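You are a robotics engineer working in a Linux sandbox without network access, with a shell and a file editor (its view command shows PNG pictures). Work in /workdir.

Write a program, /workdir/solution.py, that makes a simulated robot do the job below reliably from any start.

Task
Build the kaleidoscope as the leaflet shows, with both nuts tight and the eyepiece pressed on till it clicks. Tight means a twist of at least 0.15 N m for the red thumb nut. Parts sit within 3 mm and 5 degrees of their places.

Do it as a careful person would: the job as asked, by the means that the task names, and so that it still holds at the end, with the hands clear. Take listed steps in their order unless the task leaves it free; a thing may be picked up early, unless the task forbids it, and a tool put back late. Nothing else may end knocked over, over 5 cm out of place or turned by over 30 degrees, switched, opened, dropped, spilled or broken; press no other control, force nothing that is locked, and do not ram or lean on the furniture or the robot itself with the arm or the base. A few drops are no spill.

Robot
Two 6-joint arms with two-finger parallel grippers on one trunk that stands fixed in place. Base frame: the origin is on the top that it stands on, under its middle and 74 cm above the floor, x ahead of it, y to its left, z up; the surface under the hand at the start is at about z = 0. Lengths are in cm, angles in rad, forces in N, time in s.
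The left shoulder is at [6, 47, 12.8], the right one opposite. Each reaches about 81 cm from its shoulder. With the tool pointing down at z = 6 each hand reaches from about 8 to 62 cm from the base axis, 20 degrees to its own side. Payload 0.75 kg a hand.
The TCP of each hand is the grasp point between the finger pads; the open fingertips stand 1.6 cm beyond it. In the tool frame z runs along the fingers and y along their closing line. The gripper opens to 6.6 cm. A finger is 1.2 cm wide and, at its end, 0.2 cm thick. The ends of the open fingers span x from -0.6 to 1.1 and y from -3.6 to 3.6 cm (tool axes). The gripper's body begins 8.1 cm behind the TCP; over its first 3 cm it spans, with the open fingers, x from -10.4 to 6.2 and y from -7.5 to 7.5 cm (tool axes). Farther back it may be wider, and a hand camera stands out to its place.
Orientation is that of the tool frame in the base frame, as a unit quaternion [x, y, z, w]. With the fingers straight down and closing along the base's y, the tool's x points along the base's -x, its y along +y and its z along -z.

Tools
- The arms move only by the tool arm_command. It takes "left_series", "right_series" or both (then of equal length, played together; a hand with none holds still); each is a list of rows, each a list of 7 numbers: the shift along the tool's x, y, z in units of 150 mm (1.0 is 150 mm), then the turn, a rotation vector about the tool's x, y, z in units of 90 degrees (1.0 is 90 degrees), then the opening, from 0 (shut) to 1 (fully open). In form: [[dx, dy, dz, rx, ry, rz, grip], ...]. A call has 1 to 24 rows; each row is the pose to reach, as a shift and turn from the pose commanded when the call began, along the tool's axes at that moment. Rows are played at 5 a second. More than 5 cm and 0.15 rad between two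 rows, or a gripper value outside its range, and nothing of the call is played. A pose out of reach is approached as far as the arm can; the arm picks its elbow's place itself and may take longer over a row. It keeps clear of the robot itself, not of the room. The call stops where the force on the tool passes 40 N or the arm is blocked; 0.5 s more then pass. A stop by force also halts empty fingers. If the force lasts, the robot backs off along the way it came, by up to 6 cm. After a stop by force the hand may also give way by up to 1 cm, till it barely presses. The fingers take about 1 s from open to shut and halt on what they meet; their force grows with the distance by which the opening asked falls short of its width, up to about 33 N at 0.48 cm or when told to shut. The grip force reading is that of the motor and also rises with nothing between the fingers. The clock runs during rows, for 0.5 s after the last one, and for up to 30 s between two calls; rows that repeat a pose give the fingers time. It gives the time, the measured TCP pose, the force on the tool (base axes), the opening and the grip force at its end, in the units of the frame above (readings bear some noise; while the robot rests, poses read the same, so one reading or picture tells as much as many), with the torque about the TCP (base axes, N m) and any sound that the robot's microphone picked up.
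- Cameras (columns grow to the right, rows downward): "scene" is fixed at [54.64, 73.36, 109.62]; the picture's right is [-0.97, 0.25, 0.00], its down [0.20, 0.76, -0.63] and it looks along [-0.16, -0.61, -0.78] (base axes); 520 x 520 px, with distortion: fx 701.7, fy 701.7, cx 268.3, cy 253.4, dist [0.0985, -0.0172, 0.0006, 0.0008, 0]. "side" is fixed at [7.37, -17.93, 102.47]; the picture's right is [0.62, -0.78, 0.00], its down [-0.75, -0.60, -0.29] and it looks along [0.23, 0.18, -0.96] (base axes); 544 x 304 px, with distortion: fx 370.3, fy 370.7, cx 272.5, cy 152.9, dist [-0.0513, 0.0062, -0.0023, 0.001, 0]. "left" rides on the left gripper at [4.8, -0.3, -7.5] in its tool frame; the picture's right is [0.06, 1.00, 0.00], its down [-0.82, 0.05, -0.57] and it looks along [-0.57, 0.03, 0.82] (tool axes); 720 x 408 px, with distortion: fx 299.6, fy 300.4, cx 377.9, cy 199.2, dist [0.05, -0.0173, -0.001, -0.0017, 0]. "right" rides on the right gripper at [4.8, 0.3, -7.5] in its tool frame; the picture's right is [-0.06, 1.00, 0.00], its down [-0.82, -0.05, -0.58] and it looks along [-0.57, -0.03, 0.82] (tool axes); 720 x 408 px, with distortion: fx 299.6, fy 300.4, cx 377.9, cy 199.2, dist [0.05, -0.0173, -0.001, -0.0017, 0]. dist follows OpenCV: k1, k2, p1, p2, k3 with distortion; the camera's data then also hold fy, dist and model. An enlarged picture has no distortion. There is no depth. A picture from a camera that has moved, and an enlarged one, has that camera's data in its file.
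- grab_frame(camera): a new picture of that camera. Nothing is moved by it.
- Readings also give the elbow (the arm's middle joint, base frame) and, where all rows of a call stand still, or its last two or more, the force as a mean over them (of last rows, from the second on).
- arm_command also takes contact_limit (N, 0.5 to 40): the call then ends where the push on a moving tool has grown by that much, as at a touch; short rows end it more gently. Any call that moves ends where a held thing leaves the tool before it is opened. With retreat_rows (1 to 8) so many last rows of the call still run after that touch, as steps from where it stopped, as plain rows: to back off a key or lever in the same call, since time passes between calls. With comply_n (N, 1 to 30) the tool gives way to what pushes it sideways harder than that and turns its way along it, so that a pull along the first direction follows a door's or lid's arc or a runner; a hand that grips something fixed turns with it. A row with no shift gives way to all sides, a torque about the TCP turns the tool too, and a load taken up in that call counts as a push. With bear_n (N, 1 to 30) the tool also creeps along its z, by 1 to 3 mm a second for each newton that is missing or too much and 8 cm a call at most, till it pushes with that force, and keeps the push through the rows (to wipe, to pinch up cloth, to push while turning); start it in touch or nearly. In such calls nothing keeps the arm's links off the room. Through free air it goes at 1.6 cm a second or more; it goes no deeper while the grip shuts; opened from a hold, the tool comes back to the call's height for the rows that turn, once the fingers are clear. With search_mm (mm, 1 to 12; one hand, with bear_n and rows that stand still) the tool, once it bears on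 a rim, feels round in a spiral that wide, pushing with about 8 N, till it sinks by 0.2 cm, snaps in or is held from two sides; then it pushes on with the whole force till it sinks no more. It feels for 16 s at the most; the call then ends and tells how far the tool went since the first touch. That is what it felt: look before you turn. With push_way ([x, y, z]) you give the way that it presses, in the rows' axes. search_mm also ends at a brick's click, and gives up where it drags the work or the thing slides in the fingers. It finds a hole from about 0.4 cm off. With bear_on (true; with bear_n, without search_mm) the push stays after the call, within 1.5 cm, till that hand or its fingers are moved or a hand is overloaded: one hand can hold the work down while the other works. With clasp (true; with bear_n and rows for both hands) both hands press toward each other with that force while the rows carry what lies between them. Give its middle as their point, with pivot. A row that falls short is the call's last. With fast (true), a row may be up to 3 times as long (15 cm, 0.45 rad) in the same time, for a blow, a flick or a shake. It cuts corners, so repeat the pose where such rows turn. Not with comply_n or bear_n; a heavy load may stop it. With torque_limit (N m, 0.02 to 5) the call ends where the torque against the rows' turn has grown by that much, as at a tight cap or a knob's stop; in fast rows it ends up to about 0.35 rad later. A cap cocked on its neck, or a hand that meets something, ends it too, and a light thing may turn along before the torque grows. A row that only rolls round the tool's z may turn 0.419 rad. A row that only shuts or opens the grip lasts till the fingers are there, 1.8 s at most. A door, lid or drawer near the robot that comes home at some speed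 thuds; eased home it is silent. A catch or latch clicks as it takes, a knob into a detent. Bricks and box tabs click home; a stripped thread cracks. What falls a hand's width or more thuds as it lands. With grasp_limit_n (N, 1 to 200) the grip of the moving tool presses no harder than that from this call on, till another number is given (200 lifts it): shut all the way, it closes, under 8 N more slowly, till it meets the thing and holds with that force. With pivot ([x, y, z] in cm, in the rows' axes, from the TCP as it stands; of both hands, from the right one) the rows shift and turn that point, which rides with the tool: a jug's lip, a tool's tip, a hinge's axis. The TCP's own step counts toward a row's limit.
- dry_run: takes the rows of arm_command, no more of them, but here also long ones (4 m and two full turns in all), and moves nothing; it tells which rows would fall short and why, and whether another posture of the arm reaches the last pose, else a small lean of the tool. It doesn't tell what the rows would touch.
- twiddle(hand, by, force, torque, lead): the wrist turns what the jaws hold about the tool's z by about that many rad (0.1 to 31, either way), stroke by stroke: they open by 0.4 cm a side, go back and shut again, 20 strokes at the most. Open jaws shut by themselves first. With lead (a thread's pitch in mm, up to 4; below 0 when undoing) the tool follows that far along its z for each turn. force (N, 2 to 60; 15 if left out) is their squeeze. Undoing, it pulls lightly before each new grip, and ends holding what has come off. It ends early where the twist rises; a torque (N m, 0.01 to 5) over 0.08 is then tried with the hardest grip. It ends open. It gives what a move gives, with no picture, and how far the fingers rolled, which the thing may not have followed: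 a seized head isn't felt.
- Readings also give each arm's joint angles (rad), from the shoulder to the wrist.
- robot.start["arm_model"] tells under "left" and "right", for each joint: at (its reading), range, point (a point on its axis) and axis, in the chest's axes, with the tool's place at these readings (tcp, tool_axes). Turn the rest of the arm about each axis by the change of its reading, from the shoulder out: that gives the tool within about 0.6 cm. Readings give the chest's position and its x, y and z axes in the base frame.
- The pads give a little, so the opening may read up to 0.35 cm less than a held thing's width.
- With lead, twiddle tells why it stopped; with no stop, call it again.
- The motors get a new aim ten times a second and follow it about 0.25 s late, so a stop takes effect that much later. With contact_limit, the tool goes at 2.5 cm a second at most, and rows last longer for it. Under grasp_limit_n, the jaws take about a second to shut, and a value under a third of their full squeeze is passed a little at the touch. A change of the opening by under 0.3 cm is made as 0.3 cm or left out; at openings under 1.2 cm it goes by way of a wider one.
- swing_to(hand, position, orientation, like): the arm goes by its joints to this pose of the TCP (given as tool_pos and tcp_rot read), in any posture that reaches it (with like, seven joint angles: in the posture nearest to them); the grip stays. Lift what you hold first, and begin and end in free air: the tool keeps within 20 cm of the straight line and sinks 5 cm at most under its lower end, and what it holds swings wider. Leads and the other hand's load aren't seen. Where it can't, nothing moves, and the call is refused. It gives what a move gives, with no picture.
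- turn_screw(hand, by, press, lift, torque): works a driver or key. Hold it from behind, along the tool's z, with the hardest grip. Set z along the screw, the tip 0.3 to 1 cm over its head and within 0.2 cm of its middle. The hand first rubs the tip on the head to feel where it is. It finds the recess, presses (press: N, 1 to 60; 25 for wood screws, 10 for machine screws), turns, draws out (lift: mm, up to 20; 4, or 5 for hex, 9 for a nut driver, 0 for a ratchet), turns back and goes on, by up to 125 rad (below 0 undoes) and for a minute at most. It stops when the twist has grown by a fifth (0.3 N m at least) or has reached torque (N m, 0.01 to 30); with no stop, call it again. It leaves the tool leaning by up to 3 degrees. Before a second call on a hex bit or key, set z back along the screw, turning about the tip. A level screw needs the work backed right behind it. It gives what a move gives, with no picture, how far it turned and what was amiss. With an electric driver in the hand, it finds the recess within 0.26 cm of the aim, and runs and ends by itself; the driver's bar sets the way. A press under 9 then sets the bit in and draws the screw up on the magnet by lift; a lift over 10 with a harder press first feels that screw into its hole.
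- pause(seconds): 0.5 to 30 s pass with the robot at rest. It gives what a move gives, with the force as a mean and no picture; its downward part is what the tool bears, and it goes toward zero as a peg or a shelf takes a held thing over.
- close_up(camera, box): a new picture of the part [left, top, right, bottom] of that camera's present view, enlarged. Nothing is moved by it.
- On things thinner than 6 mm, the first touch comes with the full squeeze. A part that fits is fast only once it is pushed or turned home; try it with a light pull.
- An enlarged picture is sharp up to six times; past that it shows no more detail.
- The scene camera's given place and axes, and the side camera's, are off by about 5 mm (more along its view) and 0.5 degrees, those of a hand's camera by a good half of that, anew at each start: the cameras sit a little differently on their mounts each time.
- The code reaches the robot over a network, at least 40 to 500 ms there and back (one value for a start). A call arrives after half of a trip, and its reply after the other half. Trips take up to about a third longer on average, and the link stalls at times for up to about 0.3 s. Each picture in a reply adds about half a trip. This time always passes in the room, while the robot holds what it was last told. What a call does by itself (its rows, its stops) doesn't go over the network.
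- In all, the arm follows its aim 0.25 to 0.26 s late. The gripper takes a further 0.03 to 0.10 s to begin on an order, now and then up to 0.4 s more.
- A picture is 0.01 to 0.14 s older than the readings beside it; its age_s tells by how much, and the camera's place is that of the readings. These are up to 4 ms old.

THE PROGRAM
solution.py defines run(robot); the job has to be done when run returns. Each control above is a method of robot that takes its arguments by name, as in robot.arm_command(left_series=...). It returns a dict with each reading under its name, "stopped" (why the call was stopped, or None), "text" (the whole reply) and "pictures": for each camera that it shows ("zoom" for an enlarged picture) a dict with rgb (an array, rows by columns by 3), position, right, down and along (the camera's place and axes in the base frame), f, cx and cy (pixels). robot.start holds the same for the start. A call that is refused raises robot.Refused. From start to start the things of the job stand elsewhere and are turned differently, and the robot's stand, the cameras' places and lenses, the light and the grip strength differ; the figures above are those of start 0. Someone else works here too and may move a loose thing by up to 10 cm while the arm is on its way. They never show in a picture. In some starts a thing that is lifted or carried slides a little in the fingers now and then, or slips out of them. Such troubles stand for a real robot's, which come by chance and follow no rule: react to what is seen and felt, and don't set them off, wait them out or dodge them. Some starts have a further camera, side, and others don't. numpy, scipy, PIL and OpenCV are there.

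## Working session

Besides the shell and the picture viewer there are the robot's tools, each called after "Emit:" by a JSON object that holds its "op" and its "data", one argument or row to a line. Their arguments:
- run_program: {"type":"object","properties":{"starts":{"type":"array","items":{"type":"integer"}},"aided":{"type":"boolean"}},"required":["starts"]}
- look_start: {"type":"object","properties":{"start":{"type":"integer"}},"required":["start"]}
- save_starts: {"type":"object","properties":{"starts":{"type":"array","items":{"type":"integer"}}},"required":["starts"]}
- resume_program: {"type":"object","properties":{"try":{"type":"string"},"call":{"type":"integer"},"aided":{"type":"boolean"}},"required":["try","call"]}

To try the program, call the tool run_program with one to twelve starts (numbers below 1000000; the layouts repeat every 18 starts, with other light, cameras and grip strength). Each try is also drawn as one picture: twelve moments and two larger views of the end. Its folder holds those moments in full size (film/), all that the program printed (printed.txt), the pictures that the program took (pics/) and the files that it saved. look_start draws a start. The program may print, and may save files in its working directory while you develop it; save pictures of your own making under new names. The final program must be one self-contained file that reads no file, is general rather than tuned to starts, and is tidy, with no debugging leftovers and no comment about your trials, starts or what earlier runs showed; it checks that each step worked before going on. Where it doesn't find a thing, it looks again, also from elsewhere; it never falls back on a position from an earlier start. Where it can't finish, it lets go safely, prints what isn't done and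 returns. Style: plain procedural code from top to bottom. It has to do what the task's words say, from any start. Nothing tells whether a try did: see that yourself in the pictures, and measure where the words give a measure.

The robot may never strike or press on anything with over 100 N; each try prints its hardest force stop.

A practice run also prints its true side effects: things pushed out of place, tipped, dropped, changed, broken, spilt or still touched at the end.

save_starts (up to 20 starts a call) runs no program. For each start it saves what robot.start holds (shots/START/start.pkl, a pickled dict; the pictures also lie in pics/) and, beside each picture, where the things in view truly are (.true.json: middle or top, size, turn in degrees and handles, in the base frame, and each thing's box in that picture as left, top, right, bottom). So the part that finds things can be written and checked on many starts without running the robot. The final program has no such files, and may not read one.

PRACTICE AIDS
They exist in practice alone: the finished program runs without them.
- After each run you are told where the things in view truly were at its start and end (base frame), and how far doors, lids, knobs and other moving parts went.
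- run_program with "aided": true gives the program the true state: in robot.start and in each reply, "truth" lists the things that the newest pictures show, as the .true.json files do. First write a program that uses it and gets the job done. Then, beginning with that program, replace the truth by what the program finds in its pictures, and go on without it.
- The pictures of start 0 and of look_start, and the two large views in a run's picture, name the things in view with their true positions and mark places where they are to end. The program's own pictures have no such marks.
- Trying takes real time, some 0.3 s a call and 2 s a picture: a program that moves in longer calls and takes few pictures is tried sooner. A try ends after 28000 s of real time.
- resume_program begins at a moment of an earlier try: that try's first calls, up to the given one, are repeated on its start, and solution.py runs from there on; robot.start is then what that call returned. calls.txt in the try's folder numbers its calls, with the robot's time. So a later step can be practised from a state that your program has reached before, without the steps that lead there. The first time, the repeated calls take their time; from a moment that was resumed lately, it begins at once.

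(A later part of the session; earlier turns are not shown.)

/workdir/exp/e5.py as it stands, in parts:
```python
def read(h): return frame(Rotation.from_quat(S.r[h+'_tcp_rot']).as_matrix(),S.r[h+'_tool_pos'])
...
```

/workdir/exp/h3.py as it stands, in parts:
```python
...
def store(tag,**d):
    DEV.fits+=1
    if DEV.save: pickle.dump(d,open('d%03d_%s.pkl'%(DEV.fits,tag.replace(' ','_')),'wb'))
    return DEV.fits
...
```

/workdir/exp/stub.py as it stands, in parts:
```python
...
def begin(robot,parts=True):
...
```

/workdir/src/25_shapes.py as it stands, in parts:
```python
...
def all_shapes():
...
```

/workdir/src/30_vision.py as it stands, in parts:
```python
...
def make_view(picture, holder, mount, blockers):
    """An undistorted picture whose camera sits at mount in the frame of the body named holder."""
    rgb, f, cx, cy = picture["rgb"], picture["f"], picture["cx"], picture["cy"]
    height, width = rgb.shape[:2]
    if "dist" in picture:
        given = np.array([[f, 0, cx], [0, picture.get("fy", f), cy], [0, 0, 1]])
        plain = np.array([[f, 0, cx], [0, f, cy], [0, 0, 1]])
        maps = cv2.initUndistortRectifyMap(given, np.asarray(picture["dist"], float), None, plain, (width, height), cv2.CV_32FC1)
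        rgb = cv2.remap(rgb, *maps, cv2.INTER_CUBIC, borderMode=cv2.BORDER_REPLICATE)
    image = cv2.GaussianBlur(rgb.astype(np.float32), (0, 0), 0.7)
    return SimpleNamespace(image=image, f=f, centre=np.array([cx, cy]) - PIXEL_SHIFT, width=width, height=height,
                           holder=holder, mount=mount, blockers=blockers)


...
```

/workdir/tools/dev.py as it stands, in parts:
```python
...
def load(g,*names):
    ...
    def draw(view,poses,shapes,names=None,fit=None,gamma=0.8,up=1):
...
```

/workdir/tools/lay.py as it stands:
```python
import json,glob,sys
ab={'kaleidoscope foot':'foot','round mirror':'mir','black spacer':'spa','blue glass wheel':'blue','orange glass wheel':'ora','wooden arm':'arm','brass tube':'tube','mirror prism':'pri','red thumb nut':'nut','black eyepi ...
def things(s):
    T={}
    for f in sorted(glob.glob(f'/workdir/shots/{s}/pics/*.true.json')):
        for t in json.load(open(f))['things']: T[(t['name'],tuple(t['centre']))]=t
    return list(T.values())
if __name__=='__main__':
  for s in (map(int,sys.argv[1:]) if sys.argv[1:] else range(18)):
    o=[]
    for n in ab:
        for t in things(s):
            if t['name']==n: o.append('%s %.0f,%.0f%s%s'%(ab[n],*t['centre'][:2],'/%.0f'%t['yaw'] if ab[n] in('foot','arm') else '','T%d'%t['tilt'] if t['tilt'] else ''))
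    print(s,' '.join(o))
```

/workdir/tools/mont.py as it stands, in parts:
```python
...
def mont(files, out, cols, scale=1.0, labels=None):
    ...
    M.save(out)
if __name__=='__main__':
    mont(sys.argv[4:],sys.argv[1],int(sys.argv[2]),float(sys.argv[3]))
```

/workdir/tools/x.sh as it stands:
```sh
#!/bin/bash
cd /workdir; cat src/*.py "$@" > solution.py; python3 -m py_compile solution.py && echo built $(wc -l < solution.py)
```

```bash
cd /workdir; cut -c1-260 runs/016_start6/printed.txt
```

```text
   5 #3  fit_mount left -> 0.886765649383229 cpu 0.1
  10 #6  fit_mount right -> 0.8817721920844815 cpu 0.1
  69 #35  calibrate_arms -> [0.82 1.25 1.22 1.29 1.12 1.47 1.   0.94 1.   0.75] cpu 2.0
 123 #62  look_round d2 12
 123 #62  bias [-0.    0.    0.01 -0.06 -0.35 -0.  ]
 123 #62   plan_move arm -> right lean 0 cost 2.1 open 6.6 place None cpu 0.1
 127 #64     sight d3 right arm 0.86/31 mm[ 0.5 -0.6  0.7] deg[-0.1 -0.2 -0. ]
 129 #65      settle True 0 [0.8 0.6 0.1]
 132 #67   pick_up arm right lean 0 cost 2.1 open 6.6 place None -> True cpu 0.1
 136 #70     sight d4 right foot 0.85/121 mm[-0.4  0.1 -0. ] deg[-0.2 -0.1 -0. ] | arm 0.83/76 mm[ 1.   0.5 -0.1] deg[-0.2  0.1 -0.1]
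 140 #73      settle True 2 [-0.5  0.3 -0.9]
 141 #74      glide err mm [-0.6  0.4  0.3] over seat 0.63 F [-0.3, 1.7, 0.8] T [-0.08, 0.07, 0.0] gap 5.08
 143 #75      glide err mm [-0.1  0.2  2.2] over seat 0.02 F [0.0, 0.0, 7.5] T [-0.19, 0.16, 0.03] gap 5.08
 143 #75   insert right arm 0.0 -> True cpu 0.3
 145 #79    sight d5 right foot 0.85/145 mm[ 0.6 -0.6  0.1] deg[0.2 0.  0. ] | arm 0.79/85 mm[ 0.5 -0.6  0.3] deg[0.1 0.2 0.3]
 145 #81   is_seated arm True [-0.    0.02  0.02] lean 0.2 yaw 0.2 truth ([29.7, -7.2, 10.9], -90.0, 0, [10.2, 11.6]) foot ([29.7, -4.0, 6.8], -90.0, 0, [1.0, 12.5])
 145 #81  mount_part arm -> True cpu 0.7
 145 #81   plan_move post nut -> right lean 0 cost 1.3 open 4.1 place None cpu 0.4
 150 #83     sight d6 right post nut 0.73/13 mm[ 0.8 -0.2  0.8] deg[-0.1 -0.3  2.3]
 154 #86      settle True 2 [ 0.9 -0.2  0.1]
 158 #88   pick_up post nut right lean 0 cost 1.3 open 4.1 place None -> True cpu 0.2
 162 #91     sight d7 right foot 0.86/137 mm[-0.4  0.3  0.2] deg[-0.   0.2  0. ] | post nut 0.78/23 mm[ 1.5 -0.1  0.1] deg[ 0.3 -0.6  0.1]
 168 #96      settle True 4 [-0.8 -0.  -0.2]
 170 #97      glide err mm [-0.5  0.3  1.6] over seat 0.61 F [1.1, 0.6, 6.5] T [-0.17, 0.11, -0.02] gap 2.24
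 170 #97   insert right post nut -0.26179938779914913 -> True cpu 0.3
 173 #101    sight d8 right foot 0.86/141 mm[-0.1  0.1  0.4] deg[-0.1 -0.1 -0.2] | post nut 0.71/27 mm[-0.4  0.4  0.2] deg[-1.   0.3 -0.8]
 173 #103   is_seated post nut True [-0.01 -0.04  0.58] lean 1.0 yaw -15.6 truth ([29.7, -10.8, 13.1], -106.0, 0, [12.2, 14.0]) foot ([29.7, -4.0, 6.8], -90.0, 0, [1.0, 12.5])
 173 #103  mount_part post nut -> True cpu 1.1
 181 #107    sight d9 right foot 0.84/105 mm[1.4 0.5 1.6] deg[0.3 0.  0. ] | post nut 0.78/28 mm[0.9 0.5 1.5] deg[0.3 0.  0. ]
 183 #108     settle True 0 [-0.3 -0.4  1. ]
 189 #111     roll 5.60 went 5.59 in 3.7s [-0.3  0.7 -0.9] F [0.9, 1.5, 3.8] T [0.01, -0.03, -0.01] gap 2.24
 194 #115    sight d10 right foot 0.85/99 mm[-0.6 -0.3 -1.5] deg[-0.  0.  0.] | post nut 0.79/20 mm[-0.1 -0.  -1.9] deg[ 0.  -0.3  0. ]
 196 #116     settle True 0 [ 0.  -0.1  0.4]
 201 #119     roll 5.60 went 5.59 in 3.4s [-0.2 -0.2 -0.9] F [1.5, 1.8, 2.6] T [0.09, 0.16, -0.02] gap 2.24
 206 #123    sight d11 right foot 0.85/97 mm[-0.1 -0.   0.1] deg[-0.   0.1 -0. ] | post nut 0.81/19 mm[-0.  -0.  -0.7] deg[ 0.2 -0.2 -0. ]
 212 #128     settle True 4 [-0.5  0.4  0. ]
 217 #130     roll 5.60 went 5.59 in 3.4s [-0.9 -0.5 -0.1] F [1.4, 1.4, -0.9] T [0.16, -0.07, 0.0] gap 2.28
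 222 #134    sight d12 right foot 0.86/109 mm[-0.6 -0.6 -0.2] deg[ 0.1  0.  -0.5] | post nut 0.81/20 mm[-1.2 -0.6 -0.8] deg[ 0.2 -0.1 -0.5]
 223 #135     settle True 0 [0.  0.2 0.9]
 228 #137     roll 5.60 went 5.58 in 3.5s [-1.4 -0.5 -0.7] F [1.0, 3.8, 0.5] T [-0.01, 0.05, 0.04] gap 2.24
 232 #141    sight d13 right foot 0.85/110 mm[-0.7 -0.5 -0.2] deg[ 0.   0.  -0.5] | post nut 0.81/20 mm[-1.3 -0.5 -0.9] deg[ 0.  -0.1 -0.5]
 234 #142     settle True 0 [-0.2 -0.1  0.7]
 239 #144     roll 5.60 went 5.60 in 3.5s [-0.5 -0.4 -0.9] F [1.7, 2.9, 0.1] T [-0.13, 0.04, 0.06] gap 2.24
 244 #148    sight d14 right foot 0.84/109 mm[-0.2 -0.4  0.5] deg[ 0.   0.  -0.3] | post nut 0.77/20 mm[-0.7 -0.4 -0.4] deg[ 0.1 -0.1 -0.3]
 248 #151     settle True 2 [ 0.2 -0.   1.1]
 252 #153     roll 5.60 went 5.58 in 3.6s [ 0.3 -0.  -1.2] F [-2.4, -3.6, -0.1] T [0.06, 0.07, 0.02] gap 2.28
 257 #157    sight d15 right foot 0.85/109 mm[-0.1  0.2 -0.5] deg[-0.  -0.   0.1] | post nut 0.74/20 mm[ 0.1  0.2 -0.9] deg[-0.  -0.2  0.1]
 259 #158     settle True 0 [0.7 0.  0.2]
 263 #160      ! arm_command ['stopped in row 14 (right hand): the torque grew by the amount asked; the commanded pose is now the measured one']
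 263 #160     roll 5.60 went 4.64 in 3.4s [-6.   2.8 -0.7] F [-3.4, 0.2, 0.0] T [0.16, -0.11, -0.1] gap 2.05
 266 #164    sight d16 right foot 0.83/124 mm[-0.7 -2.8  0.6] deg[-0.1 -0.1 -1. ] | post nut 0.79/27 mm[-1.9 -3.  -1.2] deg[-0.2  0.9 -4.1]
 266 #166   is_seated post nut True [-0.03 -0.01  0.  ] lean 0.5 yaw -18.7 truth ([29.3, -11.2, 12.5], -123.0, 0, [11.6, 13.4]) foot ([29.5, -4.4, 6.8], -92.0, 0, [1.0, 12.5])
 266 #166  screw_down post nut -> True cpu 2.0
 266 #167  arm ([29.4, -7.6, 10.9], -92.0, 0, [10.2, 11.6]) [3.2  0.02 9.22] 0.22381327079927069
 266 #167   plan_move tube -> right lean 0 cost 1.6 open 5.3 place None cpu 0.4
 275 #171     sight d17 right tube 0.57/37 mm[ 1.1 -0.3  0.8] deg[-0.   0.2  7.6]
 278 #173      settle True 1 [-0.6 -0.6  0.6]
 281 #175   pick_up tube right lean 0 cost 1.6 open 5.3 place None -> True cpu 0.2
 285 #178     sight d18 right foot 0.87/124 mm[ 0.2 -0.9 -1.4] deg[0.1 0.1 0. ] | arm 0.72/53 mm[ 0.3 -1.4 -1.6] deg[-0.1  0.1 -0.4] | tube 0.83/78 mm[ 0.2 -0.9  0.9] deg[-0.  -0.2  0.1]
 289 #181      settle True 2 [ 0.4 -0.1  0.5]
 290 #182      glide err mm [ 0.4 -0.   7.1] over seat 3.30 F [2.7, 4.8, 6.3] T [-0.18, 0.02, -0.01] gap 3.5
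 307 #183       ! arm_command ['the right tool went since the first touch: [-0.03, -0.1, -0.43]']
 309 #184      glide err mm [ 9.2 -6.8 -8.6] over seat 4.05 F [-2.5, -4.8, -3.3] T [0.09, -0.01, -0.02] gap 3.43
 312 #188     sight d19 right foot 0.87/124 mm[-0.2 -0.6  1.3] deg[-0.1 -0.2 -0.3] | arm 0.72/55 mm[-0.3 -0.2  1.4] deg[-0.2 -0.  -0.4] | tube 0.55/77 mm[1.8 1.9 1.6] deg[-2.5 -0.9  1.4]
 317 #192      settle True 3 [-0.1 -0.1 -1.4]
 318 #193      glide err mm [-1.   1.4 -0.3] over seat 2.57 F [2.3, 6.8, 0.9] T [-0.02, 0.02, 0.0] gap 3.43
 320 #194      glide err mm [-0.8  1.5 -1.7] over seat 1.03 F [4.6, 7.8, 1.0] T [-0.09, 0.05, -0.02] gap 3.43
 321 #195      glide err mm [-0.6  1.7 -0.4] over seat -0.25 F [3.0, 6.3, 2.6] T [-0.15, 0.06, 0.02] gap 3.43
 321 #195   insert right tube -2.6179938779914944 -> True cpu 0.8
 324 #199    sight d20 right foot 0.86/121 mm[ 0.   0.7 -1.1] deg[-0.1  0.1  0.2] | arm 0.80/45 mm[ 0.2  0.1 -1.5] deg[-0.1 -0.1  0.3] | tube 0.80/76 mm[-0.1  1.   1.9] deg[-0.3  0.3 -1.2]
 324 #201   is_seated tube True [-0.1  -0.01  0.11] lean 0.5 yaw -151.5 truth ([29.6, -4.6, 13.8], 101.0, 0, [8.4, 19.2]) foot ([29.5, -4.4, 6.8], -92.0, 0, [1.0, 12.5])
 324 #201  mount_part tube -> True cpu 1.7
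 324 #201  plan_move prism -> right lean 30 cost 2.1 open 4.6 place None cpu 0.4
 330 #203    sight d21 right prism 0.71/25 mm[-1.7 -2.3 -1.3] deg[-0.9  0.7  0.2]
 336 #207     settle True 3 [ 0.4  0.5 -1.4]
 339 #209  pick_up prism right lean 30 cost 2.1 open 4.6 place None -> True cpu 0.2
 345 #213    sight d22 right foot 0.88/105 mm[-0.8 -0.7 -0.6] deg[ 0.2 -0.  -0.1] | arm 0.76/32 mm[-0.6 -1.  -0.7] deg[ 0.   0.3 -0.1] | tube 0.84/42 mm[-0.7 -1.1 -1.4] deg[-0.4 -1.8 -0.1] | prism 0.70/68 mm[0.9 0.6 0.3] deg[ 0.5 -0.2  0.3]
 347 #214     settle True 0 [-0.5  0.6  0.7]
 348 #215     glide err mm [-0.8  0.4  2.1] over seat 10.11 F [2.0, 5.0, 2.8] T [-0.11, 0.03, -0.01] gap 2.74
 350 #216     glide err mm [-0.2  1.4 -1.7] over seat 8.32 F [2.7, 5.4, 2.3] T [-0.07, 0.06, 0.0] gap 2.74
 352 #217     glide err mm [-0.8  0.6  1.1] over seat 7.20 F [3.5, 5.6, 2.2] T [-0.08, 0.07, 0.01] gap 2.74
 353 #218     glide err mm [-0.3  0.7 -1. ] over seat 5.60 F [1.4, 3.9, 2.6] T [-0.04, 0.04, 0.01] gap 2.74
 354 #219     glide err mm [-0.6  0.3 -0.4] over seat 4.26 F [2.0, 4.4, 1.9] T [-0.07, 0.06, -0.01] gap 2.74
 356 #220     glide err mm [-0.6  0.6  1.9] over seat 3.09 F [0.5, 0.8, 1.6] T [-0.11, 0.06, -0.03] gap 2.74
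 358 #221     glide err mm [-0.  -0.   2.3] over seat 1.73 F [0.5, 0.7, 1.0] T [-0.04, 0.1, -0.01] gap 2.74
 359 #222     glide err mm [0.5 1.3 5.5] over seat 0.65 F [-0.4, 0.6, 5.4] T [-0.24, 0.1, -0.04] gap 2.74
 376 #223      ! arm_command ['the right tool went since the first touch: [0.1, -0.03, -0.03]']
 380 #224     glide err mm [  2.1   3.1 -16.5] over seat 10.53 F [-2.8, -4.8, -4.4] T [0.09, -0.11, -0.01] gap 2.74
 384 #228    sight d23 right foot 0.87/106 mm[-0.4  1.1  0.2] deg[-0.1  0.   0. ] | arm 0.75/33 mm[-0.2  0.9  0.1] deg[-0.  -0.1  0. ] | tube 0.82/42 mm[-0.3  0.6 -0.5] deg[-0.1 -0.7  0. ] | prism 0.71/67 mm[-3.2 -2.2 -0.6] deg[-1.   1.7  2.1]
 387 #230     settle True 1 [-0.2  0.2  0.5]
 388 #231     glide err mm [ 0.6  0.9 -1.2] over seat 9.78 F [2.7, 5.2, 2.1] T [-0.05, 0.12, -0.03] gap 2.74
 390 #232     glide err mm [ 0.4  1.1 -0.5] over seat 8.44 F [2.8, 5.5, 2.3] T [-0.04, 0.11, 0.03] gap 2.74
 391 #233     glide err mm [ 0.8  1.2 -0.9] over seat 7.01 F [2.9, 4.8, 1.9] T [0.0, 0.1, 0.01] gap 2.74
 393 #234     glide err mm [-0.3  0.9 -0.4] over seat 5.66 F [2.6, 5.4, 1.2] T [-0.02, 0.09, -0.03] gap 2.74
 394 #235     glide err mm [0.2 0.9 0.3] over seat 4.33 F [0.7, 2.6, 2.8] T [-0.06, 0.14, 0.03] gap 2.74
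 396 #236     glide err mm [0.4 0.8 0.6] over seat 2.96 F [0.2, 0.1, 1.8] T [-0.09, 0.17, -0.01] gap 2.74
 397 #237     glide err mm [-0.2  1.2  0.2] over seat 1.52 F [-0.2, 0.9, 1.6] T [-0.09, 0.05, 0.03] gap 2.74
 398 #238     glide err mm [0.7 2.1 6. ] over seat 0.70 F [-0.6, 1.7, 9.4] T [-0.26, 0.07, -0.02] gap 2.74
 415 #239      ! arm_command ['the right tool went since the first touch: [0.05, -0.02, -0.01]']
 420 #240     glide err mm [  1.7   3.4 -17.2] over seat 10.45 F [-1.8, -3.7, -2.9] T [0.09, -0.1, -0.02] gap 2.74
 422 #244    sight d24 right foot 0.87/104 mm[-0.1  0.5  0.2] deg[ 0.1 -0.  -0. ] | arm 0.74/36 mm[-0.2  0.4  0.1] deg[ 0.2 -0.2 -0.1] | tube 0.85/42 mm[ 0.2  0.3 -0.4] deg[ 0.1 -0.1 -0.1] | prism 0.71/68 mm[-1.4 -1.7 -0.8] deg[-1.1  1.   0.3]
 426 #247     settle True 2 [-0.2 -0.2  0.6]
 428 #248     glide err mm [0.1 0.9 0.4] over seat 9.94 F [3.2, 4.5, 2.4] T [-0.1, 0.07, 0.03] gap 2.74
 430 #249     glide err mm [ 0.6  1.2 -0.8] over seat 8.42 F [3.7, 5.3, 1.8] T [-0.02, 0.11, 0.02] gap 2.74
 431 #250     glide err mm [-0.4  2.3 -0.4] over seat 7.05 F [2.7, 5.6, 1.2] T [-0.03, 0.1, 0.02] gap 2.74
 432 #251     glide err mm [ 0.3  1.4 -0.1] over seat 5.69 F [1.8, 3.9, 1.8] T [-0.05, 0.11, 0.03] gap 2.74
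 434 #252     glide err mm [-1.1  0.9 -2.9] over seat 4.01 F [2.2, 2.9, 1.7] T [-0.08, 0.1, 0.03] gap 2.74
 436 #253     glide err mm [-0.1  1.4 -0. ] over seat 2.89 F [0.2, 1.4, 1.3] T [-0.04, 0.07, 0.01] gap 2.74
 437 #254     glide err mm [-0.2  1.1  0.4] over seat 1.53 F [0.4, 0.0, 1.1] T [-0.1, 0.09, 0.0] gap 2.74
 438 #255     glide err mm [0.7 2.7 6.2] over seat 0.71 F [-0.3, -0.4, 8.4] T [-0.29, 0.03, -0.04] gap 2.74
 455 #256      ! arm_command ['the right tool went since the first touch: [-0.06, 0.02, -0.03]']
 460 #257     glide err mm [  1.7   1.3 -16.2] over seat 10.55 F [-2.5, -3.4, -2.9] T [0.05, -0.09, -0.01] gap 2.74
 462 #261    sight d25 right foot 0.88/104 mm[ 0.1  0.7 -0.2] deg[-0.  0. -0.] | arm 0.74/37 mm[ 0.1  0.5 -0.3] deg[ 0.2 -0.1  0.1] | tube 0.83/42 mm[ 0.1  0.3 -0.4] deg[-0.  -0.2  0.1] | prism 0.72/68 mm[ 0.1 -1.7 -0.7] deg[-0.9  0.2  0.4]
 466 #263     settle True 1 [ 0.   0.5 -0.4]
 467 #264     glide err mm [ 0.2  1.4 -0. ] over seat 9.89 F [3.4, 4.9, 2.0] T [-0.08, 0.1, 0.02] gap 2.74
 469 #265     glide err mm [-0.1  1.4 -2.5] over seat 8.25 F [2.9, 4.3, 2.2] T [-0.03, 0.09, -0.03] gap 2.74
 470 #266     glide err mm [ 0.3  1.3 -2.1] over seat 6.88 F [1.4, 2.7, -1.0] T [0.13, 0.01, 0.01] gap 2.74
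 472 #267     glide err mm [-0.1  1.5  0.4] over seat 5.73 F [1.4, 3.4, 0.9] T [-0.05, 0.08, 0.02] gap 2.74
 473 #268     glide err mm [-0.1  0.5  1.1] over seat 4.41 F [0.4, 1.2, 1.1] T [-0.05, 0.09, 0.04] gap 2.74
 475 #269     glide err mm [-0.1  0.8  0.9] over seat 2.99 F [0.3, 0.7, 1.4] T [-0.05, 0.09, -0.01] gap 2.74
 476 #270     glide err mm [0.3 1.4 0.7] over seat 1.57 F [-0.4, 0.1, 1.8] T [-0.1, 0.05, 0.01] gap 2.74
 478 #271     glide err mm [0.9 2.5 6.8] over seat 0.78 F [-0.6, 0.2, 7.7] T [-0.26, 0.07, -0.01] gap 2.74
 495 #272      ! arm_command ['the right tool went since the first touch: [0.02, 0.04, -0.03]']
 499 #273     glide err mm [  2.4   3.1 -17.2] over seat 10.43 F [-2.9, -4.1, -2.9] T [0.08, -0.08, -0.02] gap 2.74
 499 #273  insert right prism 4.188790204786391 -> False cpu 1.7
 499 #275  ([29.9, -4.5, 24.8], -94.0, 2, [18.8, 30.7]) ([29.6, -4.5, 13.8], 94.0, 0, [8.4, 19.2])
 500 #276     ! arm_command ['heard: thud']
 502 #279   sight d26 right foot 0.85/100 mm[-0.8 -1.2  0.7] deg[ 0.1  0.  -0.1] | arm 0.75/36 mm[-1.3 -1.1  0.7] deg[ 0.5 -0.1  0.5] | tube 0.84/32 mm[-1.5 -1.1  0.7] deg[-0.3  0.3  0.5] | prism 0.26/77 mm[-2.3 -1.6  1.5] deg[ 2.3  1.4 -0.1]
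 502 #281  is_seated prism False [ 0.82 -0.55 10.43] lean 0.6 yaw -119.8 truth ([29.5, -4.6, 14.6], -82.0, 0, [8.7, 20.5]) foot ([29.6, -4.4, 6.8], -92.0, 0, [1.0, 12.5])
 502 #281  plan_move eyepiece -> left lean 45 cost 3.5 open 6.0 place None cpu 0.4
 513 #285    sight d27 left eyepiece 0.76/23 mm[2.4 0.3 1.8] deg[ 0.3 -0.2 -0. ]
 520 #291     settle True 5 [-1.  -0.   0.3]
 524 #293  pick_up eyepiece left lean 45 cost 3.5 open 6.0 place None -> True cpu 0.2
 530 #297    sight d28 left foot 0.86/89 mm[1.5 0.7 0.5] deg[-0.1 -0.2  0.3] | arm 0.75/42 mm[1.7 2.  1.3] deg[-0.3 -0.3 -0.2] | tube 0.78/42 mm[1.5 2.8 2.3] deg[ 0.5  2.1 -0.2] | eyepiece 0.84/37 mm[-1.   0.2 -0.2] deg[-0.1 -0.1 -0.3]
 538 #303     settle True 5 [-0.7  0.7  1.1]
 540 #304     glide err mm [ 1.5 -0.6 -0.2] over seat 1.48 F [5.1, -6.6, 1.2] T [0.12, 0.0, -0.12] gap 4.19
 541 #305     glide err mm [ 1.1 -1.1 10.8] over seat 0.89 F [3.1, -1.7, 8.8] T [0.19, 0.14, -0.16] gap 4.19
 558 #306      ! arm_command ['the left tool went since the first touch: [0.09, -0.2, 0.0]']
 560 #307     glide err mm [  1.2  -0.2 -21.5] over seat 1.64 F [-5.8, 5.6, -2.1] T [-0.09, -0.02, 0.15] gap 4.19
 566 #311    sight d29 left foot 0.86/88 mm[ 0.3 -1.   0. ] deg[ 0. -0. -0.] | arm 0.77/40 mm[ 0.2 -0.8  0.2] deg[-0.1  0.  -0.1] | tube 0.76/44 mm[ 0.7 -1.4 -0. ] deg[-0.1  0.3 -0.1] | eyepiece 0.84/37 mm[-0.9  0.3  0.4] deg[-0.7  1.1 -0.1]
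 568 #312     settle True 0 [-0.4  0.1 -1.1]
 569 #313     glide err mm [-0.5 -0.  -2.9] over seat 1.21 F [-0.6, 0.2, 0.4] T [-0.01, -0.08, 0.1] gap 4.19
 571 #314     glide err mm [ 0.7 -0.3 10.7] over seat 0.88 F [2.3, 0.1, 12.5] T [0.18, 0.12, -0.13] gap 4.19
 588 #315      ! arm_command ['the left tool went since the first touch: [0.14, -0.13, 0.0]']
 589 #316     glide err mm [  1.4   1.1 -21.8] over seat 1.60 F [-5.1, 5.3, -2.8] T [-0.12, -0.01, 0.1] gap 4.19
 595 #320    sight d30 left foot 0.85/88 mm[-0.2 -0.3 -0.1] deg[0. 0. 0.] | arm 0.77/40 mm[-0.2 -0.1 -0.1] deg[-0.2  0.1  0.1] | tube 0.77/44 mm[-0.  -0.3 -0.2] deg[0.1 0.1 0.1] | eyepiece 0.87/37 mm[-1.1  0.5  0.6] deg[-0.7  1.  -0. ]
 602 #325     settle True 4 [-0.1 -0.7  0.1]
 603 #326     glide err mm [-0.2 -0.  -1.4] over seat 1.36 F [4.5, -5.0, 0.6] T [0.14, 0.0, -0.08] gap 4.19
 605 #327     glide err mm [ 0.7 -0.3 11.2] over seat 0.92 F [4.1, -1.1, 10.9] T [0.2, 0.13, -0.15] gap 4.19
 622 #328      ! arm_command ['the left tool went since the first touch: [0.06, -0.03, -0.02]']
 623 #329     glide err mm [  1.6   0.9 -15.8] over seat 2.20 F [-3.9, 4.6, -2.3] T [-0.09, 0.0, 0.12] gap 4.19
 630 #334    sight d31 left foot 0.85/88 mm[0.4 0.2 0.1] deg[ 0.1  0.  -0. ] | arm 0.75/41 mm[0.3 0.3 0.1] deg[0.1 0.1 0. ] | tube 0.76/43 mm[0.5 0.3 0.2] deg[-0.1  0.1  0. ] | eyepiece 0.87/37 mm[-0.9  0.2  0.5] deg[-0.4  0.8  0. ]
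 633 #336     settle True 1 [ 0.3 -0.4 -1.1]
 634 #337     glide err mm [-0.1 -0.3  0.5] over seat 1.55 F [4.4, -4.6, 1.5] T [0.1, 0.02, -0.11] gap 4.19
 636 #338     glide err mm [ 0.8  0.  10.6] over seat 0.88 F [-3.3, 2.6, 5.7] T [-0.07, 0.03, 0.1] gap 4.19
 653 #339      ! arm_command ['the left tool went since the first touch: [0.34, -0.33, 0.04]']
 655 #340     glide err mm [  7.    1.8 -24. ] over seat 1.38 F [-6.0, 5.2, -2.1] T [-0.04, -0.12, 0.08] gap 4.19
 655 #340  insert left eyepiece 1.5707963267948966 -> False cpu 2.1
 655 #342  ([30.6, -4.7, 21.0], -156.0, 1, [19.8, 22.2]) ([29.9, -4.6, 14.0], 103.0, 5, [8.4, 19.6])
 657 #344  push 6 [-3.7 -1.7 -4.8] F [-3.7, 2.4, 18.1] T [0.01, 0.16, 0.06] gap 4.19 ([30.2, -4.8, 20.5], -156.0, 1, [19.3, 21.7])
 658 #345     ! arm_command ['heard: snap']
 658 #346  push 12 [-5.3 -1.3 -6. ] F [-4.0, 3.1, 22.4] T [0.01, 0.4, 0.04] gap 4.22 ([30.0, -4.8, 20.4], -156.0, 2, [19.2, 21.7])
 660 #348  push 18 [-6.4 -0.5 -7.7] F [-5.9, 4.2, 23.1] T [-0.09, 0.33, 0.09] gap 4.19 ([29.9, -4.7, 20.4], -157.0, 2, [19.2, 21.6])
 661 #350  push 24 [-7.3  0.  -9. ] F [-8.7, 4.8, 23.9] T [-0.29, 0.27, 0.13] gap 4.19 ([29.8, -4.6, 20.4], -157.0, 1, [19.2, 21.6])
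 663 #352  push 30 [ -8.5   0.7 -10.2] F [-8.0, 2.0, 25.9] T [-0.25, 0.22, 0.11] gap 4.19 ([29.7, -4.6, 20.4], -157.0, 0, [19.2, 21.5])
 664 #354  push 0 [-6.6 -0.1 -9.5] F [-6.7, 3.6, -0.9] T [0.39, 0.45, -0.18] gap 4.19 ([29.9, -4.7, 20.4], -156.0, 2, [19.2, 21.7])
 667 #358   sight d32 left foot 0.83/97 mm[-0.8 -0.1  0.4] deg[-0.3  0.1 -0.1] | arm 0.77/63 mm[-0.4 -0.   0.4] deg[ 0.2  0.1 -0.2] | tube 0.78/48 mm[-0.1  0.2  0.2] deg[ 0.2 -0.2 -0.3] | eyepiece 0.82/38 mm[-3.2 -0.1  4.2] deg[ 2.8 -0.6 -0.6]
 667 #360  is_seated eyepiece False [-0.02 -0.02  0.83] lean 0.5 yaw 85.8 truth ([29.7, -4.6, 20.4], -156.0, 0, [19.2, 21.5]) foot ([29.6, -4.4, 6.8], -92.0, 0, [1.0, 12.5])
 673 #364   sight d33 left foot 0.86/189 mm[ 2.3 -0.1  1.1] deg[0.3 0.1 0.2] | arm 0.73/73 mm[ 2.1 -0.1  1.1] deg[0.2 0.1 0. ] | tube 0.79/53 mm[ 1.8 -0.4  1.5] deg[-0.3  0.1 -0.1] | eyepiece 0.80/43 mm[ 1.3 -0.2  1.2] deg[ 0.2  0.2 -0.1] | prism 0.15/73 mm[ 0
```

View /workdir/runs/016_start6/film.png

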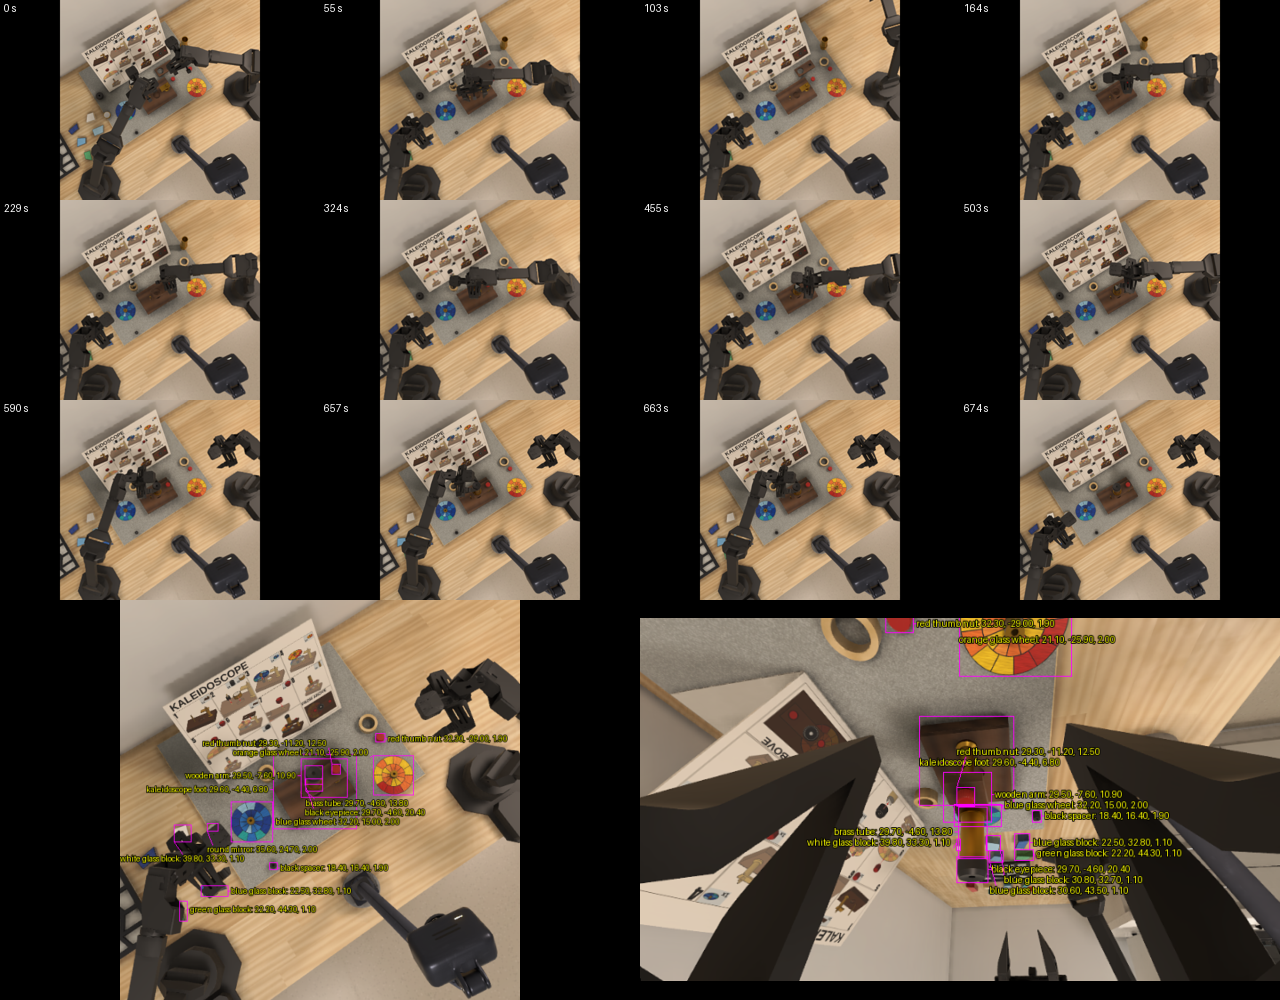

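```bash
cd /workdir; cat > tools/sv.py <<'EOF'
"""sv.py run n1 n2 .. : draws stored sightings with the fitted edges -> view/sv.png"""
from dev import *
load(globals(),'00','10','20','25','30','40','45','50')
SURE=.45
def unpack(d):
    v=SimpleNamespace(**d); v.image=cv2.imdecode(d['image'],1).astype(np.float32); return v
if __name__=='__main__':
    shapes=all_shapes(); run=glob.glob('/workdir/runs/%s*'%sys.argv[1])[0]; ims=[]
    for n in sys.argv[2:]:
        d=pickle.load(open(glob.glob(run+'/d%03d_*'%int(n))[0],'rb'))
        for v in d['views']:
            v=unpack(v); im=draw(v,d['after'],shapes,d['names']) if 'after' in d else draw(v,{},shapes,[])
            cv2.putText(im,'%s %s'%(n,v.holder),(4,16),0,.6,(255,255,0),2); ims.append(im)
    mont(ims,'/workdir/view/sv.png',2,1)
EOF
cat tools/mont.py; cat py; ./py tools/sv.py 016 18 19 33
```

```text
import sys, numpy as np
from PIL import Image, ImageDraw
def mont(files, out, cols, scale=1.0, labels=None):
    ims=[Image.open(f).convert('RGB') if isinstance(f,str) else Image.fromarray(f) for f in files]
    ims=[i.resize((int(i.width*scale),int(i.height*scale)),Image.LANCZOS) for i in ims]
    w=max(i.width for i in ims); h=max(i.height for i in ims)
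    rows=(len(ims)+cols-1)//cols
    M=Image.new('RGB',(w*cols,h*rows))
    d=ImageDraw.Draw(M)
    for k,i in enumerate(ims):
        M.paste(i,((k%cols)*w,(k//cols)*h))
        t=labels[k] if labels else (files[k][-28:] if isinstance(files[k],str) else str(k))
        d.text(((k%cols)*w+3,(k//cols)*h+3),t,fill=(255,0,255))
    M.save(out)
if __name__=='__main__':
    mont(sys.argv[4:],sys.argv[1],int(sys.argv[2]),float(sys.argv[3]))
#!/bin/bash
cd /workdir; OMP_NUM_THREADS=1 OPENBLAS_NUM_THREADS=1 PYTHONPATH=/workdir/tools:$PYTHONPATH exec python3 "$@"
```

View /workdir/view/sv.png

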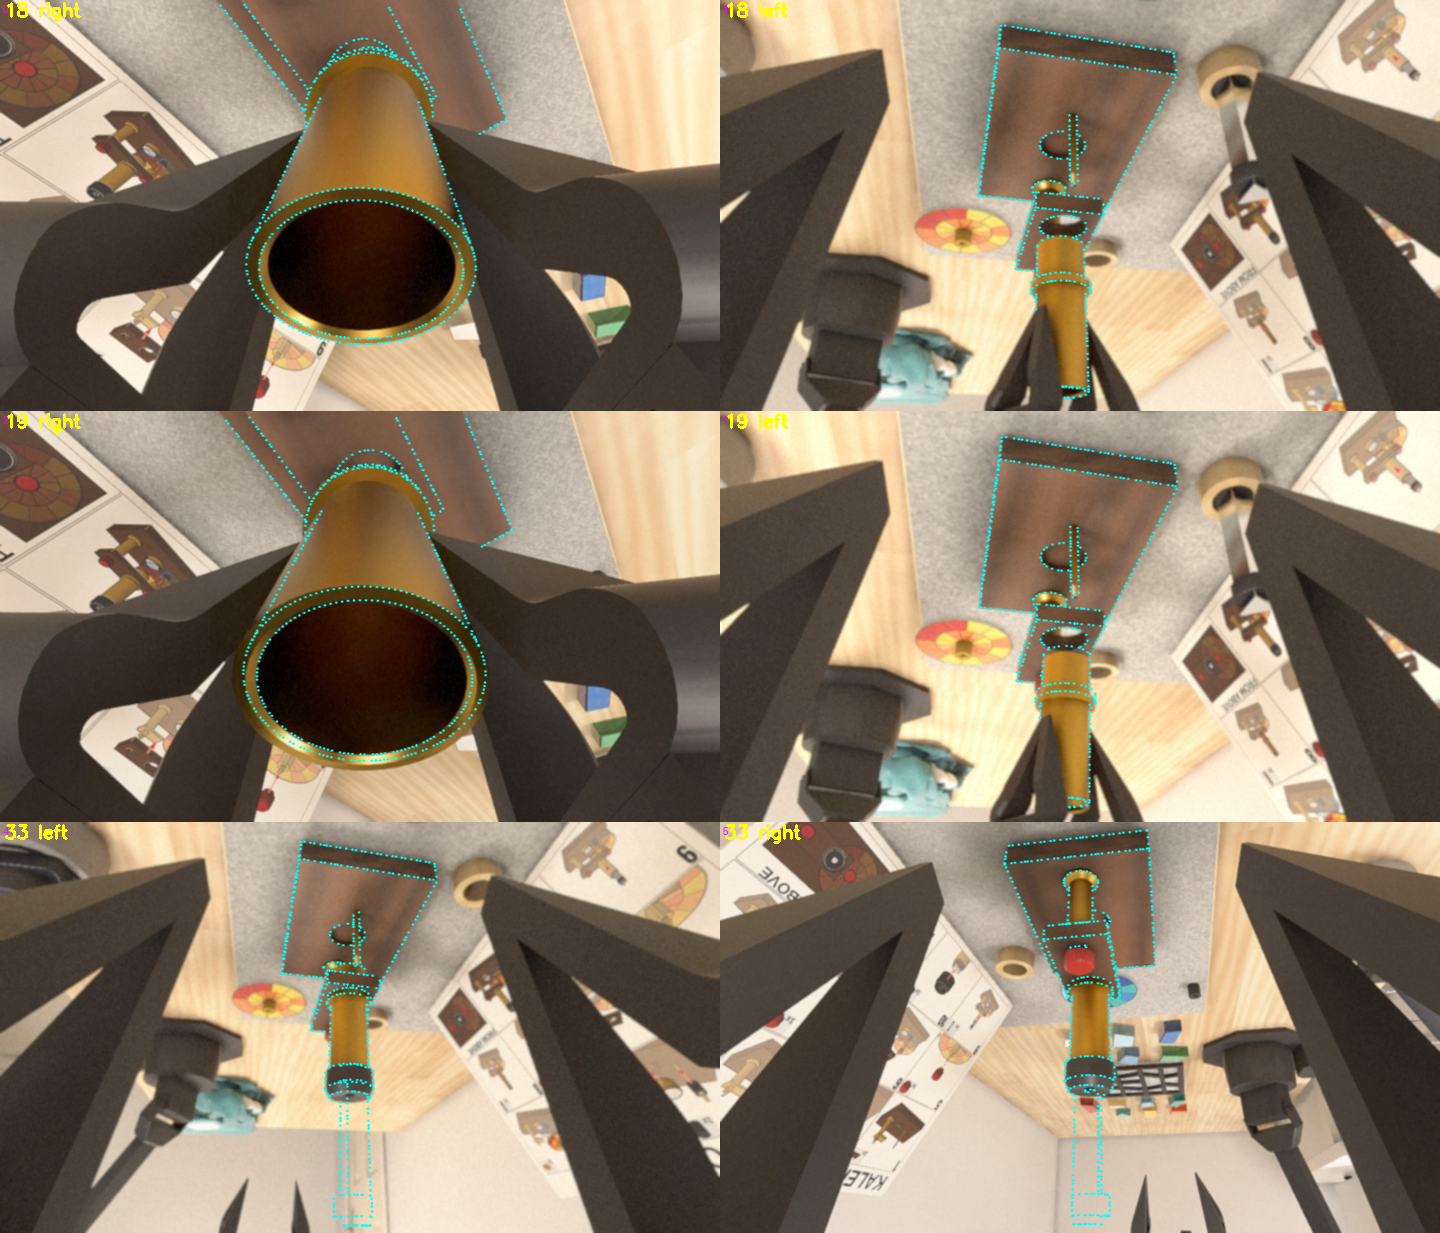

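```bash
cd /workdir; du -sh runs/016_start6 runs; df -h /workdir | tail -1
./py tools/lay.py | cut -c1-250 | head -40
```

```text
62M	runs/016_start6
976M	runs
/dev/vda        252G  2.6G   79G   4% /
0 foot 34,-7/-75 mir 28,19 spa 29,28 blue 39,16 ora 22,-28 arm 47,-16/-91 tube 54,-29 pri 48,5 nut 22,26T90 nut 41,-22 eye 48,15 board 48,-3
1 foot 36,-4/-90 mir 22,-5T28 spa 29,23 blue 38,15 ora 30,-23 arm 34,-33/4 tube 47,-24 pri 48,4 nut 20,-13T90 nut 21,17T90 eye 48,16 board 48,-4
2 foot 36,-4/-91 mir 21,14T22 spa 30,16 blue 42,15 ora 26,-30 arm 47,-17/-91 tube 38,-25 pri 47,4 nut 29,10 nut 20,9T90 eye 23,23 board 47,-4
3 foot 36,-10/-90 mir 24,19 spa 25,14 blue 39,9 ora 30,-29 arm 47,-18/92 tube 36,-39 pri 48,-2 nut 27,8 nut 44,-34 eye 32,19 board 48,-10
4 foot 36,1/-90 mir 28,16 spa 25,29 blue 38,20 ora 30,-26 arm 47,-12/-90 tube 47,-2 pri 48,9 nut 20,-1T90 nut 21,16T90 eye 56,30 board 48,1
5 foot 31,1/-90 mir 28,29 spa 16,12 blue 39,25 ora 18,-20 arm 42,-12/-90 tube 32,-41T93 pri 42,9 nut 41,1 nut 18,4 eye 22,22 board 42,1
6 foot 30,-4/-90 mir 36,25 spa 18,16 blue 32,15 ora 21,-26 arm 41,-17/-90 tube 46,-34 pri 41,4 nut 32,-29 nut 33,-17 eye 47,23 board 41,-4
7 foot 30,-6/116 mir 49,9 spa 47,21 blue 37,13 ora 31,-30 arm 47,-17/-90 tube 50,-46T93 pri 47,4 nut 37,24 nut 25,11 eye 27,25 board 47,-4
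8 foot 36,-9/-90 mir 28,-23 spa 30,22 blue 38,10 ora 30,-39 arm 47,-22/-90 tube 44,-51T93 pri 48,-1 nut 40,21 nut 39,-26 eye 48,16 board 48,-9
9 foot 31,1/-90 mir 19,12 spa 15,28T90 blue 34,20 ora 23,-27 arm 42,-12/-90 tube 35,-21 pri 42,9 nut 16,2T90 nut 16,-3T27 eye 41,30 board 42,1
10 foot 28,-1/-87 mir 38,2 spa 40,13 blue 30,18 ora 17,-26 arm 40,-13/-87 tube 44,-26 pri 39,8 nut 41,18 nut 32,-28 eye 43,28 board 40,-0
11 foot 30,0/-88 mir 17,12 spa 28,29 blue 29,18 ora 21,-25 arm 41,-12/-88 tube 46,-29 pri 41,9 nut 17,1 nut 17,18 eye 43,30 board 41,1
12 foot 30,-1/-89 mir 41,-1 spa 47,29 blue 32,18 ora 16,-24T9 arm 41,-14/-89 tube 44,-27 pri 42,7 nut 42,25 nut 43,14 eye 23,25 board 42,-1
13 foot 31,1/-90 mir 43,-0 spa 18,14 blue 34,20 ora 25,-18 arm 42,-12/-90 tube 24,-40T93 pri 42,9 nut 20,-7 nut 15,8T90 eye 43,30 board 42,1
14 foot 36,-5/-89 mir 24,8 spa 28,24 blue 44,13 ora 24,-24 arm 47,-18/-89 tube 53,-33 pri 47,3 nut 25,-10 nut 39,-24 eye 44,25 board 47,-5
15 foot 30,0/-92 mir 42,-0 spa 18,11 blue 29,19 ora 20,-27 arm 31,-17/-98 tube 34,-41T93 pri 42,8 nut 17,-12 nut 43,-25 eye 35,29 board 42,0
16 foot 31,-4/-90 mir 17,18T32 spa 44,14 blue 34,15 ora 22,-29 arm 42,-17/-90 tube 42,-32 pri 42,4 nut 16,-14T21 nut 31,-19 eye 48,24 board 42,-4
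17 foot 31,1/-90 mir 16,3T24 spa 26,32 blue 34,20 ora 21,-17 arm 42,-12/-90 tube 33,-28 pri 42,9 nut 33,-18 nut 18,11 eye 49,30 board 42,1
```

```bash
cd /workdir; python3 - <<'EOF'
import re
p='src/30_vision.py'; s=open(p).read()
s=s.replace("holder=holder, mount=mount, blockers=blockers)","camera=holder, holder=holder, mount=mount, blockers=blockers)")
open(p,'w').write(s)
EOF
cat > exp/e13.py <<'EOF'

def run(robot):
    job=begin(robot,False)
    store('arms',errors={h:a.errors for h,a in job.arms.items()},mounts=job.mounts)
EOF
tools/x.sh exp/h3.py exp/stub.py exp/e13.py
```

```text
built 1536
```

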